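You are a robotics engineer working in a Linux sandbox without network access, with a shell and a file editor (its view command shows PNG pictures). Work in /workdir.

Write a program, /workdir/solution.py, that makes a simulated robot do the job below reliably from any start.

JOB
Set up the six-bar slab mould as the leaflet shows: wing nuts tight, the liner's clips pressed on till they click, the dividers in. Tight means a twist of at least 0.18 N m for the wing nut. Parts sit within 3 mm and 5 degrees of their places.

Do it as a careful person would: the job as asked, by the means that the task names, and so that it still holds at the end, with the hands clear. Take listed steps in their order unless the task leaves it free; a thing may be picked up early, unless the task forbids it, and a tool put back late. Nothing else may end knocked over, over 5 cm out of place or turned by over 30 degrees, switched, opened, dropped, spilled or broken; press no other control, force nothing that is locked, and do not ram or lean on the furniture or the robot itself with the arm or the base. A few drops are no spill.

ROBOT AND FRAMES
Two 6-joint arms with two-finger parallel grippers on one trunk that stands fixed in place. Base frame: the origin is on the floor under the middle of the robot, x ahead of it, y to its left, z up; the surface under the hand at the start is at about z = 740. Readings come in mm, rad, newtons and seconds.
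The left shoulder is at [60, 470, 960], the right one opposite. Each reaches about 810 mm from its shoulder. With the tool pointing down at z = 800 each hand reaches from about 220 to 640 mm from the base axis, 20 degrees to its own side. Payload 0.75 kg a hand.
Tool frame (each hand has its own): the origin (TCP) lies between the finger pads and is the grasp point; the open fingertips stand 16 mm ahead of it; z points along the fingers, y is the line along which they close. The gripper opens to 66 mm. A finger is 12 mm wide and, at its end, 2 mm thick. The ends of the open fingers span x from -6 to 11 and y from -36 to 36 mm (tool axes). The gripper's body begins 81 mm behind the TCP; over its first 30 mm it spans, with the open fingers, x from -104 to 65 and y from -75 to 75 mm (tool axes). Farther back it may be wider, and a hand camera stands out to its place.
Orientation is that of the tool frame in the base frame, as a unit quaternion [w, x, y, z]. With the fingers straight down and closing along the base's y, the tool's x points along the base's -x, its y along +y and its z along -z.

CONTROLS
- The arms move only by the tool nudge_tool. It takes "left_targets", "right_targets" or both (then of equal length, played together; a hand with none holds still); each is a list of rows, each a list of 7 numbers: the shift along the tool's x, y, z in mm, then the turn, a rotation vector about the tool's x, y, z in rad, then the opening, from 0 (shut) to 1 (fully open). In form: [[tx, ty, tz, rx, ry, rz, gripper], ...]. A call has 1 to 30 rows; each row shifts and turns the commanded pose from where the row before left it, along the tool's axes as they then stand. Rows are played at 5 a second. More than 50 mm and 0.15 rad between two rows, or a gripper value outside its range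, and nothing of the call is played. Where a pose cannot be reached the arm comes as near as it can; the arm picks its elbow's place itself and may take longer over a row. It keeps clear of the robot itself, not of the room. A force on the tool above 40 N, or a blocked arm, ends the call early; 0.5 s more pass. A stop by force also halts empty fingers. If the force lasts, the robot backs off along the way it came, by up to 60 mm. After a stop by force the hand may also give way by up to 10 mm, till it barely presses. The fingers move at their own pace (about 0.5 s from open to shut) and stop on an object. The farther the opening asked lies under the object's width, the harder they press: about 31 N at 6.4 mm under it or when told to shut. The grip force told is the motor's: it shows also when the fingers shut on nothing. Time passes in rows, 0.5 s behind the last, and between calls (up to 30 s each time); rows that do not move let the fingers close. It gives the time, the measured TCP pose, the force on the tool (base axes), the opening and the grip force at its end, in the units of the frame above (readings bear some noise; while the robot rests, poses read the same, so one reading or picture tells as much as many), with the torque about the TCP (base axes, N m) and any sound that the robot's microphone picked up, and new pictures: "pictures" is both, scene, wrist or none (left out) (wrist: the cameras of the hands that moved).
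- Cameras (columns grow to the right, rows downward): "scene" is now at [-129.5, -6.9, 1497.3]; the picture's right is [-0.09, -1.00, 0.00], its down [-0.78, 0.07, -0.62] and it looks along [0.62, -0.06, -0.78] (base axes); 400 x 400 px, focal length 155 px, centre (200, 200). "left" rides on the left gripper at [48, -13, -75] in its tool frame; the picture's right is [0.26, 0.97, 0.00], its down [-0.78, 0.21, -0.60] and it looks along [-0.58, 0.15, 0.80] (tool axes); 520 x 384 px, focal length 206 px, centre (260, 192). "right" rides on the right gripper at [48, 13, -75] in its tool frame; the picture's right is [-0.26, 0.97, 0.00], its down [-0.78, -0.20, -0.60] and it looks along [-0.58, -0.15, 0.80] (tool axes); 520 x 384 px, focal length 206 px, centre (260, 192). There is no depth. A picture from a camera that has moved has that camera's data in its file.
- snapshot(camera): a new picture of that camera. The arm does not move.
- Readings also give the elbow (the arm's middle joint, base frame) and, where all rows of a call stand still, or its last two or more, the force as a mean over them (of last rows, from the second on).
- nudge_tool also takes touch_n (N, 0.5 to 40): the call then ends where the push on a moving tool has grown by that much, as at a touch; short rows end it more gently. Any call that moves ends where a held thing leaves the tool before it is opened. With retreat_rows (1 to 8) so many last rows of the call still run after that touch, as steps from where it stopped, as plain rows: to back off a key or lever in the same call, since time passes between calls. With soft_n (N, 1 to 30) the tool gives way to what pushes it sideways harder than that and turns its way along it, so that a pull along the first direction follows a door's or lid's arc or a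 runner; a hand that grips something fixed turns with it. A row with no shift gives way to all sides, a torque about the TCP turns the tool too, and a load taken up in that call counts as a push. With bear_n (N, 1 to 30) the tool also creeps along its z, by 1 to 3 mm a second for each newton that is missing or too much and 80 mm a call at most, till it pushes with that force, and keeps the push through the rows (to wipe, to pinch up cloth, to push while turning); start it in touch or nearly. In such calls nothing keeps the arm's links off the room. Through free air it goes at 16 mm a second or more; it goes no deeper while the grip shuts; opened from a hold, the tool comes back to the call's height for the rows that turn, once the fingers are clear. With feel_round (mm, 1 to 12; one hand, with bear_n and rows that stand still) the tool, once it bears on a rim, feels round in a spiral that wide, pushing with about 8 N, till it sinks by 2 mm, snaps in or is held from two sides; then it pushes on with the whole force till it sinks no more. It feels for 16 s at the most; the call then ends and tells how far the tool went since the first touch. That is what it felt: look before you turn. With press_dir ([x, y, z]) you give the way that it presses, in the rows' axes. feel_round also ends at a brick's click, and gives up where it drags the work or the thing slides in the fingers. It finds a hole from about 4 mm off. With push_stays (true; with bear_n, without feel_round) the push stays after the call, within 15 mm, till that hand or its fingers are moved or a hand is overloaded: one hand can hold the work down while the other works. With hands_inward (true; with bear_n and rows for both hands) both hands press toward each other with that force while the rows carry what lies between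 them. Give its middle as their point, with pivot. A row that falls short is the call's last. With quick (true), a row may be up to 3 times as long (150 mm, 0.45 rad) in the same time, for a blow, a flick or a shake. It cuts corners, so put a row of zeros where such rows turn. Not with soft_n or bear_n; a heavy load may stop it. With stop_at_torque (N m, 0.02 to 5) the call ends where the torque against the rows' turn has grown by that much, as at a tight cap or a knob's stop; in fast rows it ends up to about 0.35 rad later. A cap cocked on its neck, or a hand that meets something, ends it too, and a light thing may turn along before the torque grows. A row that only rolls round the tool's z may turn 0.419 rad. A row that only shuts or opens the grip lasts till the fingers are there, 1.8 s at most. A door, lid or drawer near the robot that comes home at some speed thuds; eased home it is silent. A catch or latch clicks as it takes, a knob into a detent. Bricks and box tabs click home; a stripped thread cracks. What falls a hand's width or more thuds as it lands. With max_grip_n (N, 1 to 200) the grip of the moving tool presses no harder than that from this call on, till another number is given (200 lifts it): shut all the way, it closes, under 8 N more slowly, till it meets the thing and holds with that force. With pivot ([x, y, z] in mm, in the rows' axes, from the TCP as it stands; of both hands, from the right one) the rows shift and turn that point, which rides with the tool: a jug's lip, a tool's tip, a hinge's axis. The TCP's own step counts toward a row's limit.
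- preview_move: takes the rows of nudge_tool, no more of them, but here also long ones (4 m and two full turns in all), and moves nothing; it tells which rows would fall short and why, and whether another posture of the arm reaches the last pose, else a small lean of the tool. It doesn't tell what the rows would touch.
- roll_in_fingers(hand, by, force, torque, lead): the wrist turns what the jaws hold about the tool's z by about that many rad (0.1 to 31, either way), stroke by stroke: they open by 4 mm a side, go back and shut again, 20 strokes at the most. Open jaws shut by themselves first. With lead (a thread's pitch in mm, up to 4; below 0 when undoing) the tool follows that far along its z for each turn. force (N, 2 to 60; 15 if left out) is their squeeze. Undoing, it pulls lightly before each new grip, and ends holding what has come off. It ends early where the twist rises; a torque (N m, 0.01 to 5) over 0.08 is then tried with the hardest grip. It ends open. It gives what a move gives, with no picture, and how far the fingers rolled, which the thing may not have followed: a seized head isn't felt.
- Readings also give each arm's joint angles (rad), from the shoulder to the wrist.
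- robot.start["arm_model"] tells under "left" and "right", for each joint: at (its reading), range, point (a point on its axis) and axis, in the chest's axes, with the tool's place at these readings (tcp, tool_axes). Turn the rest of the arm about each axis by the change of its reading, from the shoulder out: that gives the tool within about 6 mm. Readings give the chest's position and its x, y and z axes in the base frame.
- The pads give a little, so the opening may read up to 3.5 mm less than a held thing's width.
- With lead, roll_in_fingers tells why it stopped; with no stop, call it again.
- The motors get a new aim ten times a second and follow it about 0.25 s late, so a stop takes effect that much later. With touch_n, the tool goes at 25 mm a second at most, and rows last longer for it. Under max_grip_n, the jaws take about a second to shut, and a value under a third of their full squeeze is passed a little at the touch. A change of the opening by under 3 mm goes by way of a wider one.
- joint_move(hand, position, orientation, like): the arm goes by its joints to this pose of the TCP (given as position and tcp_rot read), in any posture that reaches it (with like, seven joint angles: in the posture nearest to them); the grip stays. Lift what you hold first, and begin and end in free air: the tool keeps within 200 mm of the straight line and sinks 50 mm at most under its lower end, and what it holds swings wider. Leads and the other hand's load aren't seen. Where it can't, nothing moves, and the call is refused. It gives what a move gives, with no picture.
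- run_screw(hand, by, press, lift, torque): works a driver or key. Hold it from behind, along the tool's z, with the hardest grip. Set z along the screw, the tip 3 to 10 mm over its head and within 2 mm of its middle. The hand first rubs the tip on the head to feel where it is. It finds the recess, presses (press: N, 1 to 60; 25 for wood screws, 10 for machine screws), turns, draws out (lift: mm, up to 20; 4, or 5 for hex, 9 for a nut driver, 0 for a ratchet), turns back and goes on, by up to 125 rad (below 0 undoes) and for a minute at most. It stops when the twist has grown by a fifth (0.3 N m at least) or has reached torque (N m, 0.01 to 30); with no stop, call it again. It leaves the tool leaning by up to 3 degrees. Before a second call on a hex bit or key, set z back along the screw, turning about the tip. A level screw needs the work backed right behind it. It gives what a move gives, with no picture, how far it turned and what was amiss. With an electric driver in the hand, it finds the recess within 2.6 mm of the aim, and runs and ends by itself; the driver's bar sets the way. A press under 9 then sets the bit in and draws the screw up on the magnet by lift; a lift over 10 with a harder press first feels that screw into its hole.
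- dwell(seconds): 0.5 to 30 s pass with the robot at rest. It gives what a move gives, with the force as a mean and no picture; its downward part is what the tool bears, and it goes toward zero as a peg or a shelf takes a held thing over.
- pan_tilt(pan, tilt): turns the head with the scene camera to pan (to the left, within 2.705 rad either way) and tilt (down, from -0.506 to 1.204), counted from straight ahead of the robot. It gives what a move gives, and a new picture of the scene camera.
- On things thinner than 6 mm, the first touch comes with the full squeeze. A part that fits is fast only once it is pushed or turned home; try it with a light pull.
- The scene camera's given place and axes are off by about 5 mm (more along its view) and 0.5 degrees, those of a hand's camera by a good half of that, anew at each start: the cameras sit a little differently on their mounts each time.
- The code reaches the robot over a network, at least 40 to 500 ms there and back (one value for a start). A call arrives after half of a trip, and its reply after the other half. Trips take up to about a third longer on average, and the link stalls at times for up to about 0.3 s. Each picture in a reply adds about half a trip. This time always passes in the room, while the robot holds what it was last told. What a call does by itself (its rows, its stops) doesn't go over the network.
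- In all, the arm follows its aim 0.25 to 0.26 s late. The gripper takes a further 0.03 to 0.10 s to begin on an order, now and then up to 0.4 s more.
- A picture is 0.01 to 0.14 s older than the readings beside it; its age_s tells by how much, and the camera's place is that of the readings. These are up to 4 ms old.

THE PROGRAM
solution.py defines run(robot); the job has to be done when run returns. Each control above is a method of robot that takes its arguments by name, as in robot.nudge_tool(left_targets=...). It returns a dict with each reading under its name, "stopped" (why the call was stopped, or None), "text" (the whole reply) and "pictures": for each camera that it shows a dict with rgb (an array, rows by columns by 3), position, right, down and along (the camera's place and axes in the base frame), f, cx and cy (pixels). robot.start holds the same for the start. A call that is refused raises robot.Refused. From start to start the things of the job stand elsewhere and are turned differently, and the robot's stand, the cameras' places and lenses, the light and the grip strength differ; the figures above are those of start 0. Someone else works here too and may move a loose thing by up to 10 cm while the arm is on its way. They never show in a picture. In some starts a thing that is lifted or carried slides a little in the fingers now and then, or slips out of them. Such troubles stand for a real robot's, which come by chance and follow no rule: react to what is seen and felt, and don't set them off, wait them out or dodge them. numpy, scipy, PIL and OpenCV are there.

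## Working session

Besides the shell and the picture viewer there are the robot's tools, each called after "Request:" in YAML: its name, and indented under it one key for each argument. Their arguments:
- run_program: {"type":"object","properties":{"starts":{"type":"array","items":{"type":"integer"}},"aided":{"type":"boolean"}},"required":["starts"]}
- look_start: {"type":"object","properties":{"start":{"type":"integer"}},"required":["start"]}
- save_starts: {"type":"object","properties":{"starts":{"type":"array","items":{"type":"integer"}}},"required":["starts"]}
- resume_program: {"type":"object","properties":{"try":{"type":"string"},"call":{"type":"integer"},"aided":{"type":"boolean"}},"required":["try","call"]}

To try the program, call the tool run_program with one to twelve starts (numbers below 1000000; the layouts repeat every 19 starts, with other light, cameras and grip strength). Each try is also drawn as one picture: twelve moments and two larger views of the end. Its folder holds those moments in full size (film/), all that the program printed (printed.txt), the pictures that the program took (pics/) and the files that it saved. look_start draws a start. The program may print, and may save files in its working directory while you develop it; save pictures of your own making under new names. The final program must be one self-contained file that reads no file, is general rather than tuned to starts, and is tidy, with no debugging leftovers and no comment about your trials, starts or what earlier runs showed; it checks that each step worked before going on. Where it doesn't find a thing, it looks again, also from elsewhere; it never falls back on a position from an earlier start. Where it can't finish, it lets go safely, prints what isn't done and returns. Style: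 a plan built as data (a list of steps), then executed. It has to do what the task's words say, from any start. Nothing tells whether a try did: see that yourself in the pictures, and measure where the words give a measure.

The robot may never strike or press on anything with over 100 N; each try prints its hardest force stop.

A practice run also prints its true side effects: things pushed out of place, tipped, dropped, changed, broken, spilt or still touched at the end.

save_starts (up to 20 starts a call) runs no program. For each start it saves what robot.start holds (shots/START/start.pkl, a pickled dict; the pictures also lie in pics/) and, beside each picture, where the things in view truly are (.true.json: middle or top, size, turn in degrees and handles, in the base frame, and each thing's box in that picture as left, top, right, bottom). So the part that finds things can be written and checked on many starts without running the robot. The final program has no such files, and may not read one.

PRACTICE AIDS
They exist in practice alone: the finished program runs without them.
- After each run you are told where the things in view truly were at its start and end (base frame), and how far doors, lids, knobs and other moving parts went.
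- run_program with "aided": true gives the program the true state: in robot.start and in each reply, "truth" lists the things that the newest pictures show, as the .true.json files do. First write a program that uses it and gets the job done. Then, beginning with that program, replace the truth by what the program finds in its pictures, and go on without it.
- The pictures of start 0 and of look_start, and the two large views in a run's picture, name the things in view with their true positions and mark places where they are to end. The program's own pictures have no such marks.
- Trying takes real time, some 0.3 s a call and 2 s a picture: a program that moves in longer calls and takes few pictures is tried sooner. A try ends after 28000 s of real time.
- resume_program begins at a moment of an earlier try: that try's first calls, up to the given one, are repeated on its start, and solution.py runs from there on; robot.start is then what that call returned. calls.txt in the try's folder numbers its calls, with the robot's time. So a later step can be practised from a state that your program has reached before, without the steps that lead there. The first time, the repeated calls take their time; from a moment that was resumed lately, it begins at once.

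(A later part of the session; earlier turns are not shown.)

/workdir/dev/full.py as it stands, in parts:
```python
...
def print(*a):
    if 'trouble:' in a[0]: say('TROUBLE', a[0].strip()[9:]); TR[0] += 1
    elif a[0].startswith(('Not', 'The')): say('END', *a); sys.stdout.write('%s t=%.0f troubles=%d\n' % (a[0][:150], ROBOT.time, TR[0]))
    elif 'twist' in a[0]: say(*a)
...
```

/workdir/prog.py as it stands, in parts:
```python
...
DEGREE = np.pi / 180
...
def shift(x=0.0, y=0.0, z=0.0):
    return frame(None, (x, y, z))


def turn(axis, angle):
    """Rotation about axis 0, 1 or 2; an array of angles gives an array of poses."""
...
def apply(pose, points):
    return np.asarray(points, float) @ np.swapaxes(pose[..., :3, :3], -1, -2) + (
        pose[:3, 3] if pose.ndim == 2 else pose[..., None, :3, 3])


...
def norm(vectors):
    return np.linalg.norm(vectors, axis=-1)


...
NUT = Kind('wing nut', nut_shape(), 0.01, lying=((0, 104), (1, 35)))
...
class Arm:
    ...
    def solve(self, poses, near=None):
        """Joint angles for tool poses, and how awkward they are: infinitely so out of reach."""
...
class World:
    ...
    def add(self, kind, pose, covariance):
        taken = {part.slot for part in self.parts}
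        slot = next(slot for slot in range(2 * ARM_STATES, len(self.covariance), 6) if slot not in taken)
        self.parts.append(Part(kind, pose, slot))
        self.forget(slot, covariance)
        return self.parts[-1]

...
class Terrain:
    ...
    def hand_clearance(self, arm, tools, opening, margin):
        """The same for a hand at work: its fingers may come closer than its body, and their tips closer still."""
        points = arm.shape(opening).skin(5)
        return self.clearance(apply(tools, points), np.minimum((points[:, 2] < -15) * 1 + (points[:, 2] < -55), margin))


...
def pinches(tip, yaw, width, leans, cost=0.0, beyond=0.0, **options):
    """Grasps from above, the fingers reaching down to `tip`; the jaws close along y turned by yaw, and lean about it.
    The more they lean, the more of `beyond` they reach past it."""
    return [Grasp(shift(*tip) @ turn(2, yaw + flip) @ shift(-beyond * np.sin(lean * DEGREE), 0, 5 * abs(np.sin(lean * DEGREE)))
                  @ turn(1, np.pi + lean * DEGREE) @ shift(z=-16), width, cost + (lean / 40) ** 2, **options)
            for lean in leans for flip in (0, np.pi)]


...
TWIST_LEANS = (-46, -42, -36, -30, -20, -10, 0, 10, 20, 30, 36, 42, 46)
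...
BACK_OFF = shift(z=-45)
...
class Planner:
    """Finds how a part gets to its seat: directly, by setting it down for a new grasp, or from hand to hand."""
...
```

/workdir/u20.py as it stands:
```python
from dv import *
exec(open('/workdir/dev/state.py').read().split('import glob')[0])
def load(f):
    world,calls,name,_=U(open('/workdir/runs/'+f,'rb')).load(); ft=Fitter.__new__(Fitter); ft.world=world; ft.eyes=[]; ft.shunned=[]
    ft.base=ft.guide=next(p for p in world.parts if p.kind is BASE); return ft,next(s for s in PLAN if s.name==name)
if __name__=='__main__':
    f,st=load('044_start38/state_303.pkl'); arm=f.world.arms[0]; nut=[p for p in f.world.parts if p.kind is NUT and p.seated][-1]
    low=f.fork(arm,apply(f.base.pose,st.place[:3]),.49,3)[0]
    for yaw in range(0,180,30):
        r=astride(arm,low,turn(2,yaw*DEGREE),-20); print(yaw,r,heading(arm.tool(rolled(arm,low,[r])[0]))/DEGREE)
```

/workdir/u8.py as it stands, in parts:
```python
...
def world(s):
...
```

Request:
run_program:
  starts: [193,219,190,197,191,192]
  aided: true

```text
start 193: the program ran to its end; ended at 1146 s after 568 calls; force stops 0; side effects: none; picture: runs/058_start193/film.png
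truly, at the start (base frame, mm): long wall middle [532.0, 165.0, 780.0], turned 0.0 degrees; end wall middle [602.0, 280.0, 780.0], turned 0.0 degrees; long wall middle [653.0, 446.0, 754.0], turned -171.0 degrees; end wall middle [602.0, 340.0, 780.0], turned 0.0 degrees; small liner middle [618.0, -415.0, 780.0], turned 96.0 degrees; long divider middle [497.0, -330.0, 780.0], turned -90.0 degrees; short divider middle [452.0, -330.0, 780.0], turned -90.0 degrees; short divider middle [407.0, -330.0, 780.0], turned -90.0 degrees; wing nut middle [457.0, 315.0, 758.0], turned -119.0 degrees; wing nut middle [397.0, 95.0, 758.0], turned -157.0 degrees; liner clip middle [480.0, 222.0, 763.0], turned -135.0 degrees; liner clip middle [358.0, 41.0, 754.0], turned -174.0 degrees; liner clip middle [417.0, -107.0, 763.0], turned -41.0 degrees; liner clip middle [364.0, -246.0, 759.0], turned 64.0 degrees; slab mould board middle [532.0, -30.0, 755.0], turned -90.0 degrees; mould base middle [572.0, -30.0, 791.0], turned -90.0 degrees
truly, at the end (base frame, mm): long wall middle [645.0, -31.0, 794.0], turned -90.0 degrees; end wall middle [571.0, 72.0, 794.0], turned 0.0 degrees; long wall middle [497.0, -30.0, 794.0], turned 90.0 degrees; end wall middle [571.0, -132.0, 794.0], turned 0.0 degrees; small liner middle [570.0, -29.0, 794.0], turned 90.0 degrees; long divider middle [570.0, -28.0, 795.0], turned -90.0 degrees; short divider middle [569.0, -59.0, 795.0], turned 3.0 degrees; short divider middle [569.0, 1.0, 795.0], turned 2.0 degrees; wing nut middle [569.0, 308.0, 758.0], turned 6.0 degrees; wing nut middle [447.0, 165.0, 758.0], turned 176.0 degrees; liner clip middle [642.0, 30.0, 824.0], turned -90.0 degrees; liner clip middle [642.0, -91.0, 824.0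], turned 90.0 degrees; liner clip middle [499.0, 33.0, 824.0], turned -90.0 degrees; liner clip middle [499.0, -91.0, 824.0], turned -90.0 degrees; slab mould board middle [532.0, -30.0, 755.0], turned -90.0 degrees; mould base middle [572.0, -30.0, 791.0], turned -90.0 degrees
gave up check the mould
cut t=1146

start 219: the program ran to its end; ended at 1060 s after 482 calls; force stops 0; side effects: none; picture: runs/058_start219/film.png
truly, at the start (base frame, mm): long wall middle [532.0, 215.0, 780.0], turned 0.0 degrees; end wall middle [602.0, 330.0, 780.0], turned 0.0 degrees; long wall middle [532.0, 270.0, 780.0], turned 0.0 degrees; end wall middle [602.0, 390.0, 780.0], turned 0.0 degrees; small liner middle [597.0, -315.0, 780.0], turned -105.0 degrees; long divider middle [497.0, -280.0, 780.0], turned -90.0 degrees; short divider middle [452.0, -280.0, 780.0], turned -90.0 degrees; short divider middle [407.0, -280.0, 780.0], turned -90.0 degrees; wing nut middle [428.0, 469.0, 746.0], turned -176.0 degrees; liner clip middle [399.0, -83.0, 763.0], turned -38.0 degrees; liner clip middle [356.0, -147.0, 754.0], turned -96.0 degrees; liner clip middle [415.0, -163.0, 763.0], turned 92.0 degrees; liner clip middle [355.0, -284.0, 754.0], turned 107.0 degrees; slab mould board middle [532.0, 20.0, 755.0], turned -90.0 degrees; mould base middle [572.0, 20.0, 791.0], turned -90.0 degrees
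truly, at the end (base frame, mm): long wall middle [645.0, 21.0, 795.0], turned -90.0 degrees; end wall middle [571.0, 122.0, 794.0], turned 0.0 degrees; long wall middle [497.0, 20.0, 794.0], turned -90.0 degrees; end wall middle [571.0, -81.0, 794.0], turned 0.0 degrees; small liner middle [570.0, 22.0, 794.0], turned -90.0 degrees; long divider middle [570.0, 21.0, 795.0], turned -90.0 degrees; short divider middle [569.0, -9.0, 796.0], turned -3.0 degrees; short divider middle [570.0, 50.0, 795.0], turned -178.0 degrees; wing nut middle [479.0, 403.0, 758.0], turned 84.0 degrees; wing nut middle [638.0, 486.0, 749.0], turned -70.0 degrees; wing nut middle [428.0, 469.0, 746.0], turned -176.0 degrees; wing nut middle [638.0, 426.0, 758.0], turned -179.0 degrees; liner clip middle [498.0, -40.0, 824.0], turned 90.0 degrees; liner clip middle [642.0, 83.0, 824.0], turned 90.0 degrees; liner clip middle [641.0, -41.0, 824.0], turned 90.0 degrees; liner clip middle [499.0, 84.0, 824.0], turned -91.0 degrees
The mould is set up. t=1060 troubles=4

start 190: the program ran to its end; ended at 1151 s after 457 calls; force stops 0; side effects: none; picture: runs/058_start190/film.png
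truly, at the start (base frame, mm): long wall middle [482.0, 115.0, 780.0], turned 0.0 degrees; end wall middle [552.0, 230.0, 780.0], turned 0.0 degrees; long wall middle [603.0, 361.0, 771.0], turned 172.0 degrees; end wall middle [552.0, 290.0, 780.0], turned 0.0 degrees; small liner middle [584.0, -451.0, 780.0], turned -159.0 degrees; long divider middle [447.0, -380.0, 780.0], turned -90.0 degrees; short divider middle [402.0, -380.0, 780.0], turned -90.0 degrees; short divider middle [357.0, -380.0, 780.0], turned -90.0 degrees; wing nut middle [295.0, 356.0, 749.0], turned 29.0 degrees; wing nut middle [692.0, 262.0, 749.0], turned -133.0 degrees; wing nut middle [399.0, 381.0, 749.0], turned -94.0 degrees; wing nut middle [292.0, 166.0, 749.0], turned -96.0 degrees; liner clip middle [335.0, 257.0, 763.0], turned -168.0 degrees; liner clip middle [312.0, 72.0, 759.0], turned 20.0 degrees; liner clip middle [339.0, -275.0, 759.0], turned 85.0 degrees; liner clip middle [346.0, -212.0, 763.0], turned 142.0 degrees
truly, at the end (base frame, mm): long wall middle [449.0, -78.0, 794.0], turned -90.0 degrees; end wall middle [522.0, 23.0, 794.0], turned 0.0 degrees; long wall middle [597.0, -79.0, 794.0], turned 90.0 degrees; end wall middle [523.0, -181.0, 794.0], turned 180.0 degrees; small liner middle [523.0, -78.0, 794.0], turned -90.0 degrees; long divider middle [524.0, -77.0, 795.0], turned 90.0 degrees; short divider middle [524.0, -46.0, 795.0], turned 3.0 degrees; short divider middle [357.0, -380.0, 780.0], turned -90.0 degrees; wing nut middle [399.0, 381.0, 749.0], turned -94.0 degrees; liner clip middle [452.0, -140.0, 824.0], turned -90.0 degrees; liner clip middle [451.0, -16.0, 824.0], turned -91.0 degrees; liner clip middle [594.0, -16.0, 824.0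], turned -91.0 degrees; liner clip middle [595.0, -140.0, 824.0], turned -89.0 degrees; mould base middle [522.0, -79.0, 791.0], turned -90.0 degrees; slab mould board middle [482.0, -80.0, 755.0], turned -90.0 degrees; leaflet middle [779.0, -19.0, 873.0], turned -94.0 degrees
cut t=1151

start 197: the program ran to its end; ended at 1005 s after 475 calls; force stops 0; side effects: none; picture: runs/058_start197/film.png
truly, at the start (base frame, mm): long wall middle [532.0, 215.0, 780.0], turned 0.0 degrees; end wall middle [602.0, 330.0, 780.0], turned 0.0 degrees; long wall middle [532.0, 270.0, 780.0], turned 0.0 degrees; end wall middle [602.0, 390.0, 780.0], turned 0.0 degrees; small liner middle [677.0, -330.0, 780.0], turned -134.0 degrees; long divider middle [497.0, -280.0, 780.0], turned -90.0 degrees; short divider middle [452.0, -280.0, 780.0], turned -90.0 degrees; short divider middle [407.0, -280.0, 780.0], turned -90.0 degrees; wing nut middle [356.0, 376.0, 749.0], turned 91.0 degrees; wing nut middle [544.0, 424.0, 758.0], turned 147.0 degrees; wing nut middle [644.0, 430.0, 758.0], turned -169.0 degrees; liner clip middle [354.0, 109.0, 754.0], turned 10.0 degrees; liner clip middle [366.0, -118.0, 759.0], turned -90.0 degrees; liner clip middle [355.0, -232.0, 754.0], turned 7.0 degrees; liner clip middle [438.0, 140.0, 763.0], turned -3.0 degrees; slab mould board middle [532.0, 20.0, 755.0], turned -90.0 degrees
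truly, at the end (base frame, mm): long wall middle [646.0, 22.0, 794.0], turned -90.0 degrees; end wall middle [572.0, 123.0, 794.0], turned 0.0 degrees; long wall middle [498.0, 22.0, 794.0], turned -90.0 degrees; end wall middle [573.0, -79.0, 794.0], turned -180.0 degrees; small liner middle [678.0, -330.0, 780.0], turned -134.0 degrees; long divider middle [498.0, -280.0, 780.0], turned -90.0 degrees; short divider middle [453.0, -280.0, 780.0], turned -90.0 degrees; short divider middle [408.0, -280.0, 780.0], turned -90.0 degrees; wing nut middle [498.0, -107.0, 835.0], turned -25.0 degrees; liner clip middle [354.0, 109.0, 754.0], turned 10.0 degrees; liner clip middle [367.0, -118.0, 759.0], turned -90.0 degrees; liner clip middle [355.0, -232.0, 754.0], turned 7.0 degrees; liner clip middle [439.0, 140.0, 763.0], turned -3.0 degrees
The mould is set up. t=1005 troubles=0

start 191: the program ran to its end; ended at 916 s after 426 calls; force stops 0; side effects: none; picture: runs/058_start191/film.png
truly, at the start (base frame, mm): long wall middle [532.0, 165.0, 780.0], turned 0.0 degrees; end wall middle [602.0, 280.0, 780.0], turned 0.0 degrees; long wall middle [625.0, 209.0, 780.0], turned -2.0 degrees; end wall middle [602.0, 340.0, 780.0], turned 0.0 degrees; small liner middle [671.0, -388.0, 780.0], turned 113.0 degrees; long divider middle [497.0, -330.0, 780.0], turned -90.0 degrees; short divider middle [452.0, -330.0, 780.0], turned -90.0 degrees; short divider middle [407.0, -330.0, 780.0], turned -90.0 degrees; wing nut middle [345.0, 127.0, 749.0], turned 58.0 degrees; wing nut middle [345.0, 64.0, 749.0], turned 151.0 degrees; liner clip middle [364.0, 302.0, 759.0], turned -127.0 degrees; liner clip middle [387.0, 17.0, 759.0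], turned -77.0 degrees; liner clip middle [379.0, -175.0, 759.0], turned -51.0 degrees; slab mould board middle [532.0, -30.0, 755.0], turned -90.0 degrees; mould base middle [572.0, -30.0, 791.0], turned -90.0 degrees
truly, at the end (base frame, mm): long wall middle [645.0, -29.0, 794.0], turned -90.0 degrees; end wall middle [571.0, 71.0, 794.0], turned 0.0 degrees; long wall middle [497.0, -30.0, 794.0], turned -90.0 degrees; end wall middle [571.0, -131.0, 794.0], turned -180.0 degrees; small liner middle [671.0, -387.0, 780.0], turned 113.0 degrees; long divider middle [497.0, -330.0, 780.0], turned -90.0 degrees; short divider middle [452.0, -330.0, 780.0], turned -90.0 degrees; short divider middle [407.0, -330.0, 780.0], turned -90.0 degrees; wing nut middle [497.0, -158.0, 835.0], turned -58.0 degrees; wing nut middle [497.0, 98.0, 835.0], turned -82.0 degrees; wing nut middle [345.0, 64.0, 749.0], turned 151.0 degrees; liner clip middle [364.0, 302.0, 759.0], turned -128.0 degrees; liner clip middle [386.0, 17.0, 759.0], turned -78.0 degrees; liner clip middle [378.0, -175.0, 759.0], turned -52.0 degrees; liner clip middle [535.0, -356.0, 763.0], turned -70.0 degrees
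The mould is set up. t=916 troubles=0

start 192: the program ran to its end; ended at 1007 s after 504 calls; force stops 0; side effects: none; picture: runs/058_start192/film.png
truly, at the start (base frame, mm): long wall middle [482.0, 215.0, 780.0], turned 0.0 degrees; end wall middle [552.0, 330.0, 780.0], turned 0.0 degrees; long wall middle [539.0, 500.0, 771.0], turned 165.0 degrees; end wall middle [552.0, 390.0, 780.0], turned 0.0 degrees; small liner middle [578.0, -376.0, 780.0], turned 119.0 degrees; long divider middle [447.0, -280.0, 780.0], turned -90.0 degrees; short divider middle [402.0, -280.0, 780.0], turned -90.0 degrees; short divider middle [357.0, -280.0, 780.0], turned -90.0 degrees; wing nut middle [356.0, 63.0, 758.0], turned 91.0 degrees; wing nut middle [304.0, 227.0, 749.0], turned -3.0 degrees; wing nut middle [631.0, 265.0, 758.0], turned 90.0 degrees; wing nut middle [357.0, 487.0, 749.0], turned -127.0 degrees; liner clip middle [352.0, 367.0, 763.0], turned 148.0 degrees; liner clip middle [303.0, -133.0, 754.0], turned -62.0 degrees; liner clip middle [596.0, -177.0, 763.0], turned -36.0 degrees; liner clip middle [295.0, -221.0, 754.0], turned 85.0 degrees
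truly, at the end (base frame, mm): long wall middle [447.0, 21.0, 794.0], turned -90.0 degrees; end wall middle [521.0, 121.0, 794.0], turned 0.0 degrees; long wall middle [596.0, 20.0, 794.0], turned 90.0 degrees; end wall middle [521.0, -80.0, 794.0], turned 180.0 degrees; small liner middle [578.0, -376.0, 780.0], turned 119.0 degrees; long divider middle [447.0, -280.0, 780.0], turned -90.0 degrees; short divider middle [402.0, -280.0, 780.0], turned -90.0 degrees; short divider middle [357.0, -280.0, 780.0], turned -90.0 degrees; wing nut middle [447.0, -107.0, 835.0], turned -86.0 degrees; liner clip middle [390.0, 326.0, 763.0], turned 145.0 degrees; liner clip middle [303.0, -133.0, 754.0], turned -62.0 degrees; liner clip middle [596.0, -177.0, 763.0], turned -35.0 degrees; liner clip middle [295.0, -221.0, 754.0], turned 85.0 degrees
The mould is set up. t=1007 troubles=0
```

```bash
cd /workdir; for s in 197 191 192; do grep -E "PROBE|twist on it|signs [1-9]" runs/058_start$s/log.txt | cut -c1-90; echo; done
```

```text
  [259 578s] signs 1
  [265 595s] signs 2
  [276 610s] signs 3
         it is down, and the twist on it has read 0.56 N m
PROBE 0 twist -0.11 w 11.0 lean 0 55.0 -90.0
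PROBE 5 twist 0.2 w 11.0 lean 0 55.0 -90.0
PROBE 10 twist 0.23 w 11.0 lean 0 55.0 -90.0
PROBE 15 twist 0.26 w 11.4 lean 0 55.0 -90.0
PROBE 20 twist 0.22 w 11.8 lean 0 55.0 -90.0
PROBE 25 twist 0.1 w 11.4 lean 0 55.0 -90.0
PROBE 30 twist 0.22 w 11.4 lean 0 55.0 -90.0
PROBE 35 twist 0.09 w 11.0 lean 0 55.0 -90.0
PROBE 40 twist 0.2 w 10.6 lean 0 55.0 -90.0
PROBE 45 twist 0.6 w 11.0 lean 1 55.0 -90.0
PROBE 50 twist 0.67 w 11.4 lean 1 51.0 -90.0
PROBE 55 twist 0.7 w 12.5 lean 1 50.0 -90.0
  [417 913s] signs 1
  [424 929s] signs 2
  [430 945s] signs 3
  [436 960s] signs 4
         it is down, and the twist on it has read 0.21 N m
PROBE 0 twist -0.02 w 11.0 lean 1 -11.0 -89.0
PROBE 5 twist 0.14 w 11.0 lean 1 -11.0 -89.0
PROBE 10 twist 0.24 w 11.4 lean 0 -11.0 -89.0
PROBE 15 twist 0.2 w 11.8 lean 0 -11.0 -89.0
PROBE 20 twist 0.19 w 11.8 lean 0 -11.0 -89.0
PROBE 25 twist 0.16 w 11.8 lean 0 -11.0 -89.0
PROBE 30 twist 0.13 w 11.8 lean 0 -11.0 -89.0
PROBE 35 twist 0.09 w 11.8 lean 0 -11.0 -89.0
PROBE 40 twist 0.06 w 11.4 lean 0 -11.0 -89.0
PROBE 45 twist 0.06 w 11.0 lean 0 -11.0 -89.0
PROBE 50 twist 0.14 w 11.0 lean 0 -11.0 -89.0
PROBE 55 twist 0.37 w 11.4 lean 0 -11.0 -89.0
PROBE 60 twist 0.54 w 12.2 lean 0 -12.0 -89.0
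PROBE 65 twist 0.6 w 12.5 lean 0 -15.0 -90.0
PROBE 70 twist 0.68 w 12.5 lean 0 -20.0 -90.0
PROBE 75 twist 0.81 w 12.5 lean 0 -25.0 -90.0

  [250 559s] signs 1
  [257 576s] signs 2
  [266 594s] signs 3
  [275 611s] signs 4
         it is down, and the twist on it has read 0.51 N m
PROBE 0 twist 0.04 w 11.7 lean 0 -75.0 -89.0
PROBE 5 twist 0.12 w 11.7 lean 0 -75.0 -89.0
PROBE 10 twist 0.07 w 11.6 lean 0 -75.0 -89.0
PROBE 15 twist 0.03 w 11.2 lean 0 -75.0 -89.0
PROBE 20 twist 0.09 w 11.1 lean 0 -75.0 -89.0
PROBE 25 twist 0.29 w 11.2 lean 0 -75.0 -89.0
PROBE 30 twist 0.6 w 11.6 lean 0 -77.0 -89.0
PROBE 35 twist 0.69 w 11.6 lean 0 -82.0 -89.0
  [385 853s] signs 1
  [392 870s] signs 1
  [399 881s] signs 2
         it is down, and the twist on it has read 0.84 N m
PROBE 0 twist -0.17 w 11.2 lean 0 -58.0 -90.0
PROBE 5 twist 0.15 w 11.1 lean 0 -57.0 -90.0
PROBE 10 twist 0.26 w 11.2 lean 0 -58.0 -90.0
PROBE 15 twist 0.22 w 11.4 lean 0 -58.0 -90.0
PROBE 20 twist 0.17 w 11.6 lean 0 -58.0 -90.0
PROBE 25 twist 0.12 w 11.2 lean 0 -58.0 -90.0
PROBE 30 twist 0.12 w 11.1 lean 0 -58.0 -90.0
PROBE 35 twist 0.17 w 10.5 lean 0 -58.0 -90.0
PROBE 40 twist 0.23 w 10.5 lean 1 -58.0 -90.0
PROBE 45 twist 0.7 w 11.1 lean 1 -58.0 -90.0

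  [283 594s] signs 1
  [290 613s] signs 2
  [303 638s] signs 3
  [316 662s] signs 4
         it is down, and the twist on it has read 0.22 N m
PROBE 0 twist -0.1 w 11.2 lean 0 171.0 -90.0
PROBE 5 twist 0.16 w 11.0 lean 0 171.0 -90.0
PROBE 10 twist 0.22 w 11.0 lean 0 171.0 -90.0
PROBE 15 twist 0.24 w 11.4 lean 0 171.0 -90.0
PROBE 20 twist 0.22 w 11.6 lean 0 170.0 -90.0
PROBE 25 twist 0.05 w 11.6 lean 1 170.0 -90.0
PROBE 30 twist 0.29 w 11.2 lean 1 170.0 -90.0
PROBE 35 twist 0.1 w 10.8 lean 1 170.0 -90.0
PROBE 40 twist 0.21 w 10.6 lean 1 170.0 -90.0
PROBE 45 twist 0.36 w 10.6 lean 1 168.0 -90.0
PROBE 50 twist 0.38 w 10.6 lean 1 164.0 -90.0
PROBE 55 twist 0.39 w 10.6 lean 1 159.0 -90.0
PROBE 60 twist 0.45 w 10.8 lean 1 155.0 -90.0
PROBE 65 twist 0.62 w 10.8 lean 1 150.0 -90.0
PROBE 70 twist 0.64 w 10.8 lean 1 146.0 -90.0
PROBE 75 twist 0.72 w 11.0 lean 1 142.0 -90.0
  [447 929s] signs 1
  [453 942s] signs 2
  [459 955s] signs 3
  [465 967s] signs 4
         it is down, and the twist on it has read 0.26 N m
PROBE 0 twist -0.07 w 11.2 lean 10 -65.0 -90.0
PROBE 5 twist 0.18 w 11.2 lean 10 -65.0 -90.0
PROBE 10 twist 0.26 w 11.2 lean 10 -67.0 -90.0
PROBE 15 twist 0.23 w 11.6 lean 10 -67.0 -90.0
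PROBE 20 twist 0.25 w 11.6 lean 10 -69.0 -90.0
PROBE 25 twist 0.19 w 11.8 lean 10 -70.0 -90.0
PROBE 30 twist 0.18 w 11.8 lean 10 -70.0 -90.0
PROBE 35 twist 0.15 w 11.8 lean 10 -70.0 -90.0
PROBE 40 twist 0.1 w 11.6 lean 10 -70.0 -90.0
PROBE 45 twist 0.04 w 11.4 lean 10 -70.0 -90.0
PROBE 50 twist 0.12 w 11.0 lean 10 -70.0 -90.0
PROBE 55 twist 0.29 w 11.2 lean 10 -70.0 -90.0
PROBE 60 twist 0.33 w 11.4 lean 10 -74.0 -90.0
PROBE 65 twist 0.42 w 11.6 lean 10 -79.0 -90.0
PROBE 70 twist 0.46 w 11.6 lean 10 -82.0 -90.0
PROBE 75 twist 0.48 w 11.8 lean 10 -86.0 -90.0
```

```bash
cd /workdir && for s in 193 219 190; do grep -E "STEP|TROUBLE|swing|SWING|sweep" runs/058_start$s/log.txt | sed 's/array//g; s/  */ /g' | cut -c1-170; echo; done
```

```text
STEP find the parts [0 0s cpu 1 mem 110]
STEP put on the far long wall [28 73s cpu 28 mem 414]
STEP put on the near long wall [61 157s cpu 41 mem 414]
STEP put in the right end wall [101 230s cpu 52 mem 414]
STEP put in the left end wall [179 359s cpu 83 mem 414]
STEP put in the liner [202 392s cpu 89 mem 414]
STEP press on the far right clip [221 427s cpu 94 mem 414]
STEP press on the far left clip [240 477s cpu 109 mem 414]
STEP press on the near right clip [261 526s cpu 119 mem 414]
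STEP press on the near left clip [338 644s cpu 132 mem 414]
STEP put in the long divider [356 684s cpu 143 mem 414]
STEP put in the left short divider [386 740s cpu 156 mem 414]
SWING -12
TROUBLE the right arm cannot reach a pose
STEP put in the left short divider [407 776s cpu 164 mem 414]
 [428 811s] swing [(92.3384823067003, 607, ([ 0.09, 1. , 0.54, 0.25, -0.74, -0.47]))] (([41., 32., 46.]), 0.0, 0)
 [437 830s] swing [(94.19513785402344, 563, ([-0.39, 1.9 , 1.55, -0.14, 0.04, -0.2 ]))] (([39., 33., 46.]), 0.0, 0)
STEP put in the right short divider [437 830s cpu 178 mem 414]
SWING 8
 [464 884s] swing [(93.38138511218258, 736, ([1.07, 2.02, 0.79, 0.17, 0.03, 8.09]))] (([ 37., -31., 46.]), 8.0, 0)
 [464 884s] sweep right [ 1.4 -53.2 83.4] [ 1.5 -41.9 83.4] [ 0. 0.5 -0.9]
 [472 904s] swing [(95.12866017417154, 726, ([0.72, 0.6 , 0.29, 0.03, 0.06, 2.68]))] (([ 38., -29., 46.]), 2.0, 0)
STEP check the mould [472 904s cpu 197 mem 414]
SWING late 10
 [479 929s] swing [(86.10250922554985, 749, ([-0.61, 0.06, 0.77, 0.56, -0.1 , 10.98]))] (([38., 31., 46.]), 11.0, 0)
 [479 929s] sweep right [-13.5 6.8 83.4] [-13.4 21.5 83.4] [ 0.4 0.2 -0.9]
TROUBLE a short divider was askew
STEP check the mould [487 948s cpu 202 mem 414]
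 [490 957s] swing [(85.39747090723554, 815, ([-0.11, 0.56, 0.52, -0.05, -0.04, 2.14]))] (([37., 32., 46.]), 2.0, 0)
 [490 957s] swing [(88.47577055036513, 801, ([0.58, 0.56, 0.52, 0.73, 0.03, 2.75]))] (([ 37., -29., 47.]), 3.0, 1)
TROUBLE a clip has come off
STEP check the mould [514 1014s cpu 209 mem 414]
 [517 1023s] swing [(95.64432493487615, 794, ([-0.33, 0.7 , 0.52, 0.17, 0.09, 2.13]))] (([37., 32., 46.]), 2.0, 0)
 [517 1023s] swing [(78.39525247307948, 857, ([1.13, 0.44, 0.58, 0.57, 0.03, 2.92]))] (([ 37., -29., 47.]), 3.0, 1)
TROUBLE a clip has come off
STEP check the mould [541 1080s cpu 216 mem 414]
 [544 1089s] swing [(91.41181138931003, 715, ([ 0.14, 0.79, 0.66, 0.03, -0.13, 2.12]))] (([37., 32., 46.]), 2.0, 0)
 [544 1089s] swing [(82.84775416133598, 712, ([0.24, 0.43, 0.46, 0.72, 0.32, 2.9 ]))] (([ 37., -29., 46.]), 3.0, 1)
TROUBLE a clip has come off
STEP check the mould [568 1146s cpu 223 mem 414]

STEP find the parts [0 0s cpu 1 mem 111]
STEP put on the far long wall [28 70s cpu 28 mem 411]
STEP put on the near long wall [85 199s cpu 47 mem 411]
STEP put in the right end wall [107 235s cpu 55 mem 411]
STEP put in the left end wall [144 304s cpu 72 mem 411]
STEP put in the liner [165 334s cpu 76 mem 411]
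STEP press on the far right clip [183 368s cpu 85 mem 411]
STEP press on the far left clip [200 411s cpu 100 mem 411]
STEP press on the near right clip [245 528s cpu 134 mem 411]
STEP press on the near left clip [274 590s cpu 151 mem 411]
STEP put in the long divider [302 654s cpu 163 mem 411]
STEP put in the left short divider [328 698s cpu 175 mem 411]
SWING 6
 [364 772s] swing [(89.3007528205047, 657, ([-0.11, -0.55, 0.51, 0.04, -0.19, 5.96]))] (([40., 29., 46.]), -174.0, 0)
 [364 772s] sweep left [-13.6 12.7 83.4] [-13.6 23.4 83.4] [ 0.5 0. -0.9]
 [372 791s] swing [(92.0560301438019, 598, ([ 0. , -1.77, 0.5 , -3.1 , -0.24, 3.6 ]))] (([40., 29., 47.]), -176.0, 3)
 [372 791s] sweep left [-13.3 14.5 83.4] [-13.3 23.4 83.4] [ 0.5 0. -0.9]
 [380 808s] swing [(90.28794279836032, 504, ([-0.4 , -1.73, 0.49, -2.97, -0.22, 3.23]))] (([40., 29., 47.]), -177.0, 3)
 [380 808s] sweep left [-13.2 14.9 83.4] [-13.2 23.4 83.4] [ 0.5 0. -0.9]
 [388 826s] swing [(91.24505392011186, 592, ([-0.44, -1.83, 0.6 , -3.05, -0.25, 3.02]))] (([40., 29., 47.]), -177.0, 3)
 [388 826s] sweep left [-13.1 15.1 83.4] [-13.1 23.5 83.4] [ 0.5 0. -0.9]
TROUBLE the short divider does not go all the way down
STEP put in the left short divider [393 838s cpu 209 mem 411]
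TROUBLE no short divider can be brought to its place
STEP put in the left short divider [396 847s cpu 211 mem 411]
 [400 858s] swing [(96.95157706908581, 592, ([-0.84, -2.27, 1.15, -3.07, -0.07, 2.77]))] (([40., 29., 47.]), -177.0, 3)
STEP put in the right short divider [400 858s cpu 215 mem 411]
SWING -14
 [429 917s] swing [(81.45694426621162, 650, ([-0.28, 1.65, 0.34, 1.15, -0.16, -9.67]))] (([ 40., -29., 47.]), -10.0, 1)
 [429 917s] sweep left [-11.4 -6.9 83.4] [-11.4 -20.6 83.4] [ 0.4 -0.2 -0.9]
 [437 938s] swing [(95.11451446820706, 664, ([-0.21, 0.49, 0.63, 0.94, 0.05, -3.75]))] (([ 39., -30., 47.]), -4.0, 1)
 [437 938s] sweep left [-11.7 -11.2 83.4] [-11.7 -20.2 83.4] [ 0.4 -0.2 -0.9]
 [445 957s] swing [(95.79860418027451, 601, ([-0.95, 0.82, 1.02, 0.69, -0.22, -3.57]))] (([ 39., -30., 47.]), -4.0, 1)
 [445 957s] sweep left [-11.9 -11.3 83.4] [-11.8 -20.1 83.4] [ 0.4 -0.2 -0.9]
 [453 976s] swing [(95.14133476999667, 743, ([-0.2 , 0.89, 0.25, 0.77, -0.51, -2.63]))] (([ 38., -29., 46.]), -3.0, 1)
STEP check the mould [453 976s cpu 248 mem 411]
SWING late -8
 [460 999s] swing [(94.19245445996029, 671, ([ -1.05, -0.26, -0.03, -1.19, -0.24, -10.65]))] (([ 38., -29., 47.]), -11.0, 1)
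 [460 999s] sweep left [-13. -5.7 83.4] [-13. -20.1 83.4] [ 0.4 -0.3 -0.9]
TROUBLE a short divider was askew
STEP check the mould [468 1019s cpu 255 mem 411]
 [471 1027s] swing [(85.660142888746, 952, ([-0.56, 0.46, 0.15, 0.1 , -0. , -8.5 ]))] (([ 37., -28., 46.]), -9.0, 0)
 [471 1027s] sweep left [-13.7 -6.6 83.4] [-13.7 -19.3 83.4] [ 0.4 -0.3 -0.9]
TROUBLE a short divider was askew
STEP check the mould [478 1044s cpu 259 mem 411]
 [481 1054s] swing [(87.31352255593686, 836, ([-0.24, 1.68, 0.32, 3.22, -0.2 , -2.28]))] (([ 37., -29., 47.]), -3.0, 3)
 [481 1054s] swing [(85.79920038390107, 808, ([ 0.47, -0.5 , 0.53, 0.01, -0.16, 2.3 ]))] (([38., 30., 46.]), -178.0, 0)

STEP find the parts [0 0s cpu 1 mem 111]
STEP put on the far long wall [28 79s cpu 28 mem 415]
STEP put on the near long wall [61 167s cpu 42 mem 415]
STEP put in the right end wall [89 229s cpu 51 mem 415]
STEP put in the left end wall [122 306s cpu 66 mem 415]
STEP put in the liner [147 350s cpu 73 mem 415]
STEP press on the far right clip [166 394s cpu 81 mem 415]
STEP press on the far left clip [189 471s cpu 109 mem 415]
STEP press on the near right clip [229 583s cpu 133 mem 415]
STEP press on the near left clip [260 677s cpu 158 mem 415]
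TROUBLE the clip does not go in
STEP press on the near left clip [315 804s cpu 186 mem 415]
TROUBLE the clip does not go in
STEP press on the near left clip [370 925s cpu 212 mem 415]
STEP put in the long divider [400 1010s cpu 231 mem 415]
STEP put in the left short divider [421 1059s cpu 245 mem 415]
SWING 12
 [449 1127s] swing [(83.72795161582505, 822, ([ 0.4 , 1.02, 0.6 , 0.45, 0.04, 11.57]))] (([43., 34., 46.]), 12.0, 0)
 [449 1127s] sweep right [-5.5 9.3 83.6] [-5.6 24.4 83.6] [ 0.2 0.1 -1. ]
 [457 1151s] swing [(79.36324756798867, 811, ([-0.13, 1. , 0.41, 0.19, -0.02, 2.73]))] (([42., 34., 46.]), 3.0, 0)
STEP put in the right short divider [457 1151s cpu 264 mem 415]
```

```bash
cd /workdir && export OMP_NUM_THREADS=1 && cat > u41.py <<'E'
from u20 import *
import glob,time
seen=set()
for d in sorted(glob.glob('runs/05[0-4]_start*'))[::-1]:
    L=int(d.split('start')[1])%19
    for f in sorted(glob.glob(d+'/state_*.pkl'),key=lambda f:int(f.split('_')[-1][:-4])):
        try: ft,st=load(f[5:])
        except Exception as e: continue
        b=(tuple(np.round(ft.world.arms[0].base[:2,3]/50)),st.name)
        if not st.name.startswith('tighten the far') or b in seen: continue
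        seen.add(b); seat=apply(ft.base.pose,st.place[:3])
        nut=min((p for p in ft.world.parts if p.kind is NUT and p.seated),key=lambda p:norm(p.middle-seat)); pl=Planner(ft.world,nut)
        hs=np.arange(0,180,5); row={}
        for name,leans in (('46',TWIST_LEANS),('58',TWIST_LEANS+(-58,-52,52,58))):
            ok=np.zeros(len(hs),bool)
            for arm in ft.world.arms:
                for g in pinches((0,0,2.2),0,12.6,leans,0,7.0):
                    tools=shift(*seat)@turn(2,-hs*DEGREE)@g.pose
                    for tl in (tools,shift(*seat)@turn(2,-(hs+180)*DEGREE)@g.pose):
                        j,c=arm.solve(tl); good=(c<2.2)&np.isfinite(arm.solve(tl@BACK_OFF)[1])
                        for i in np.flatnonzero(good&~ok): ok[i]=pl.terrain.hand_clearance(arm,shift(z=2)@tl[i],26.6,1)>0
            row[name]=''.join('#' if o else '.' for o in ok)
        print('L%-2d %-6s'%(L,st.name[16:21]),*row.values())
E
timeout 280 python3 u41.py
```

```text
L17 left   ###################........##.....## ###################...##########..##
L17 right  ############...##################### ############...#####################
L15 left   #################################### ####################################
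L15 right  #################################### ####################################
L7  left   ##################.............##### ##################............######
L7  right  ###..................############### ####................################
L4  left   ########################....######## ####################################
L1  left   ################..................## #################.................##
L1  right  ######.............################# #######............#################
L10 right  ###..................############### ####................################
L10 right  ###..................############### ####................################
L9  left   #####################.......######## #####################.......########
L9  right  ######...........################### ######...........###################
L3  left   ###############....................# ################..................##
L0  left   #################..................# ##################.....########...##
L10 left   ##############...................### ###############..................###
L4  right  #################################### ####################################
```

```bash
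cd /workdir && grep -n -E "heard|STEP press|STEP put in the (long|left short|right short)|STEP check" runs/058_start193/log.txt | cut -c1-200; grep -A75 "STEP press on the near right" runs/058_start193/log.txt | sed 's/array//g; s/  */ /g' | cut -c1-150 | head -60
```

```text
93:STEP press on the far right clip [221 427s cpu 94 mem 414]
103:   !! 236 nudge_tool heard: snap
106:STEP press on the far left clip [240 477s cpu 109 mem 414]
114:   !! 257 nudge_tool heard: snap
117:STEP press on the near right clip [261 526s cpu 119 mem 414]
133:   !! 291 nudge_tool heard: pop
154:   !! 335 nudge_tool heard: snap
156:STEP press on the near left clip [338 644s cpu 132 mem 414]
163:   !! 352 nudge_tool heard: snap
166:STEP put in the long divider [356 684s cpu 143 mem 414]
177:STEP put in the left short divider [386 740s cpu 156 mem 414]
191:STEP put in the left short divider [407 776s cpu 164 mem 414]
203:STEP put in the right short divider [437 830s cpu 178 mem 414]
218:STEP check the mould [472 904s cpu 197 mem 414]
230:STEP check the mould [487 948s cpu 202 mem 414]
247:STEP check the mould [514 1014s cpu 209 mem 414]
264:STEP check the mould [541 1080s cpu 216 mem 414]
281:STEP check the mould [568 1146s cpu 223 mem 414]
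STEP press on the near right clip [261 526s cpu 119 mem 414]
 [263 534s] inspect (64.43099940054043, ([-168., -215., 9.]), np.float64(65.0), np.float64(18.0)) (([-168., -216., 10.]), 64.0, 17)
 [267 546s] took clip [13. -1.] right w 31.5 31.0 True lean 2.5 [-1.4 0.1 0.5]
 [268 547s] held misses 0
 [268 547s] approach right early 0.0 lean 18.3 cost 0.0
 [272 561s] align [ 0.8 -0.3 1.4] [0.8 0.3 1.5] 0
 [274 563s] depth [[ 4.6 -0.3 18.3] [ 4.7 -0.3 18.1]] 0
 [276 570s] depth [[ 1.3 -1.9 5.7] [ 1.3 -1.9 5.9]] 0
 [277 572s] press 9 -0.9 [[ 2.9 -0.8 2.1] [ 2.7 -0.8 2. ]] False (([-31., -62., 76.]), -90.0, 7)
 [278 573s] press 16 -0.4 [[ 3.2 -0.2 1.6] [ 3. -0.2 1.4]] False (([-31., -62., 76.]), -90.0, 7)
 [280 576s] slide 3.0 2.5 1.1 False (([-32., -60., 76.]), -90.0, 7)
 [282 578s] slide 3.0 4.5 1.2 False (([-32., -60., 76.]), -90.0, 7)
 [284 580s] slide 3.0 6.5 1.4 False (([-32., -60., 76.]), -90.0, 7)
 [286 583s] slide 3.0 6.5 3.3 False (([-31., -58., 76.]), -90.0, 7)
 [288 585s] slide -3.0 2.5 0.8 False (([-32., -61., 76.]), -90.0, 6)
 [290 587s] slide -3.0 2.5 -1.3 False (([-33., -63., 76.]), -90.0, 6)
 !! 291 nudge_tool heard: pop
 [292 589s] slide -3.0 2.5 -3.2 False (([-33., -64., 76.]), -90.0, 6)
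 [294 592s] slide 5.5 2.5 -2.1 False (([-33., -63., 76.]), -90.0, 6)
 [296 594s] slide 5.5 2.5 -0.7 False (([-32., -62., 76.]), -90.0, 6)
 [298 596s] slide 5.5 2.5 0.7 False (([-32., -61., 76.]), -90.0, 6)
 [300 599s] slide 5.5 2.5 2.5 False (([-32., -59., 76.]), -90.0, 6)
 [302 601s] slide 5.5 4.5 2.9 False (([-31., -59., 76.]), -90.0, 6)
 [304 603s] slide 5.5 6.5 3.1 False (([-31., -59., 76.]), -90.0, 6)
 [306 606s] slide 5.5 8.5 3.1 False (([-31., -58., 76.]), -90.0, 6)
 [308 608s] slide 5.5 8.5 9.8 False (([-31., -52., 76.]), -90.0, 6)
 [310 610s] slide -5.5 2.5 7.8 False (([-32., -54., 76.]), -90.0, 6)
 [312 612s] slide -5.5 4.5 6.9 False (([-33., -55., 76.]), -90.0, 6)
 [314 615s] slide -5.5 4.5 4.4 False (([-32., -57., 76.]), -90.0, 6)
 [316 617s] slide -5.5 4.5 -0.8 False (([-32., -62., 76.]), -90.0, 6)
 [318 619s] slide -5.5 4.5 -3.0 False (([-33., -64., 76.]), -90.0, 6)
 [320 622s] slide -5.5 4.5 -4.6 False (([-34., -66., 76.]), -90.0, 6)
 [322 624s] slide -5.5 6.5 -5.0 False (([-34., -66., 76.]), -90.0, 5)
 [324 626s] slide 0.0 2.5 -3.3 False (([-33., -64., 76.]), -90.0, 6)
 [326 628s] slide 0.0 2.5 -0.9 False (([-32., -62., 76.]), -90.0, 6)
 [328 631s] slide 0.0 2.5 0.4 False (([-33., -61., 76.]), -90.0, 6)
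 [332 634s] left at [[-1.9 1. 1.6] [-1.7 1. 1.4]] 0 (([-33., -61., 76.]), -91.0, 0)
 !! 335 nudge_tool heard: snap
 [338 644s] left at [[-1.5 1.3 0.4] [-1.6 1.3 0.7]] 0 (([-33., -61., 75.]), -90.0, 0)
STEP press on the near left clip [338 644s cpu 132 mem 414]
 [340 651s] inspect (68.5646837027264, ([-115., -77., 14.]), np.float64(139.0), np.float64(2.0)) (([-115., -77., 14.]), -41.0, 0)
 [345 667s] took clip [3. 3.] left w 28 27.5 True lean 27.3 [-0.4 0.4 -0.5]
 [346 668s] held misses 0
 [346 668s] approach left early 0.0 lean 29.2 cost 0.1
 [349 676s] align [ 0.3 -0.3 0.6] [0.3 0.3 0.7] 0
 [351 678s] depth [[-0.7 -0.1 6.1] [-0.8 -0.1 6.1]] 0
 !! 352 nudge_tool heard: snap
 [352 681s] press 9 0.5 [[-0.9 0.5 0.7] [-0.9 0.5 0.8]] True (([-32., 61., 75.]), -90.0, 1)
 [356 684s] left at [[-0.7 -0. -0.1] [-0.7 -0. 0.4]] 0 (([-32., 61., 75.]), -90.0, 0)
STEP put in the long divider [356 684s cpu 143 mem 414]
 [360 695s] took long divider [0. 0.] right w 3 2.0 True lean 45.1 [ 0.3 -0.3 -0.4]
 [361 697s] held misses 0
 [361 697s] approach right early 0.0 lean 44.9 cost 1.5
 [363 705s] watcher 2
 [367 709s] align [-0. 0.3 -1.3] [0. 0.3 1.3] 0
 [370 712s] depth [[-1.2 -0.3 47. ] [-0.8 -0.3 47.4]] 0
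 [373 716s] depth [[-1.1 -0.4 36. ] [ 0. -0.4 35.8]] 0
 [374 719s] down [[ 0.9 -0.3 0.1] [ 1.2 -0.3 -0.1]]
 [379 723s] left at [[-2. -0.8 -2.3] [-0.6 -0.8 -1. ]] 1 (([39., -1., 46.]), -90.0, 0)
 [386 740s] left at [[ 0.1 -0.1 -0.2] [ 0.7 -0.1 -0.2]] 0 (([39., -1., 46.]), -90.0, 0)
```

```bash
cd /workdir; ls; wc -l src/*.py; cat ed.py; cat build.py; cat skip.txt
```

```text
__pycache__
build.py
cams.pkl
cols.npy
dev
dimfit.py
dimfit2.py
dims.pkl
dims.py
dv.py
e1.py
e2.py
e3.py
e30.py
e31.py
e32.py
e4.py
e5.py
e6.py
ed.py
fb.py
fb2.py
final_057.py
fit.py
geo.py
kin.py
lg.sh
lint.py
mkviews.py
mont.py
o1.txt
o2.txt
ov.py
p1.py
p10.py
p11.py
p12.py
p2.py
p3.py
p4.py
p5.py
p6.py
p7.py
p8.py
p9.py
pics
prog.py
runs
shots
skip.txt
sm.sh
solution.py
src
src_036
src_041
src_042
src_043
src_050
src_050b
src_051
src_054
src_056
start0
states
t1.py
t10.py
t11.py
t12.py
t13.py
t2.pkl
t2.py
t20.py
t21.py
t22.py
t3.py
t4.py
t5.py
t6.py
t7.py
t8.py
t9.py
tn.py
tn2.py
truth.pkl
u1.py
u10.py
u11.py
u12.py
u13.py
u14.py
u15.py
u16.py
u2.py
u20.py
u21.py
u22.py
u23.py
u24.py
u3.py
u30.py
u31.py
u32.py
u33.py
u34.py
u35.py
u36.py
u37.py
u38.py
u4.py
u40.py
u41.py
u5.py
u6.py
u7.py
u8.py
u9.py
v
vs
vv.py
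w1.py
w2.py
w2.sh
w3.py
w4.py
w5.py
x1.py
x2.py
x3.py
x4.py
x5.py
y1.py
y2.py
z1.py
z10.py
z2.py
z3.py
z4.py
z5.py
z6.py
z7.py
z8.py
z9.py
   103 src/a_geometry.py
   214 src/b_shapes.py
   230 src/c_vision.py
   126 src/d_arm.py
   242 src/e_world.py
   247 src/f_moves.py
   340 src/g_find.py
   407 src/h_plan.py
   677 src/i_skills.py
    57 src/j_job.py
  2643 total
import re
def rep(f,a,b,n=1):
    p='/workdir/'+f if '/' in f else [g for g in __import__('glob').glob('/workdir/src/'+f+'*.py')][0]
    s=open(p).read(); assert s.count(a)>=1,('missing',a[:80]); assert n!=1 or s.count(a)==1,('many',a[:80]); open(p,'w').write(s.replace(a,b))
def redef(f,name,new):
    """replace a def/class (by its indent) with new text"""
    p='/workdir/'+f if '/' in f else [g for g in __import__('glob').glob('/workdir/src/'+f+'*.py')][0]
    L=open(p).read().split('\n'); I=[i for i,l in enumerate(L) if re.match(r'\s*(def|class) '+name+r'\b',l)]; assert len(I)==1,(name,I)
    i=I[0]; ind=len(L[i])-len(L[i].lstrip()); j=i+1
    while j<len(L) and (not L[j].strip() or len(L[j])-len(L[j].lstrip())>ind): j+=1
    while not L[j-1].strip(): j-=1
    if not new.strip():
        while j<len(L) and not L[j].strip(): j+=1
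    L[i:j]=new.strip('\n').split('\n') if new.strip() else []; open(p,'w').write('\n'.join(L))
def add(f,new):
    p='/workdir/'+f if '/' in f else [g for g in __import__('glob').glob('/workdir/src/'+f+'*.py')][0]
    open(p,'a').write(new)
import sys,glob,re
src=''.join(open(f).read() for f in sorted(glob.glob('/workdir/src/*.py')))
open('/workdir/prog.py','w').write(src)
if len(sys.argv)>1:
    if sys.argv[1]=='final':
        out=''.join(l for l in src.splitlines(True) if not l.lstrip().startswith('note('))
        assert not re.search(r'\bnote\(|ROBOT|truth|BOARDS|layout',out)
    else:
        out=src+'\n\n'+''.join(open('/workdir/dev/%s.py'%n).read() for n in ('harness','draw','state'))+'\n'+open('/workdir/dev/%s.py'%sys.argv[1]).read()
    compile(out,'solution.py','exec')
    open('/workdir/solution.py','w').write(out)
{None:{'cap':1000,'give':4},
193:{'cap':1150,'give':4,'skip':(5,6,7,8,9,10,11,12),'swing':{19:-12,20:8,21:10}},
219:{'cap':1150,'give':4,'skip':(5,6,7,8,9,10,11,12),'swing':{19:6,20:-14,21:-8}},
190:{'cap':1150,'give':4,'skip':(5,6,7,8,9,10,11,12),'swing':{19:12,20:-5,21:-10}},
197:{'cap':1100,'give':4,'skip':tuple(range(9,22)),'lean':0.72},
191:{'cap':1100,'give':4,'skip':tuple(range(9,22)),'lean':0.76},
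192:{'cap':1100,'give':4,'skip':tuple(range(9,22)),'lean':0.72},
}
```

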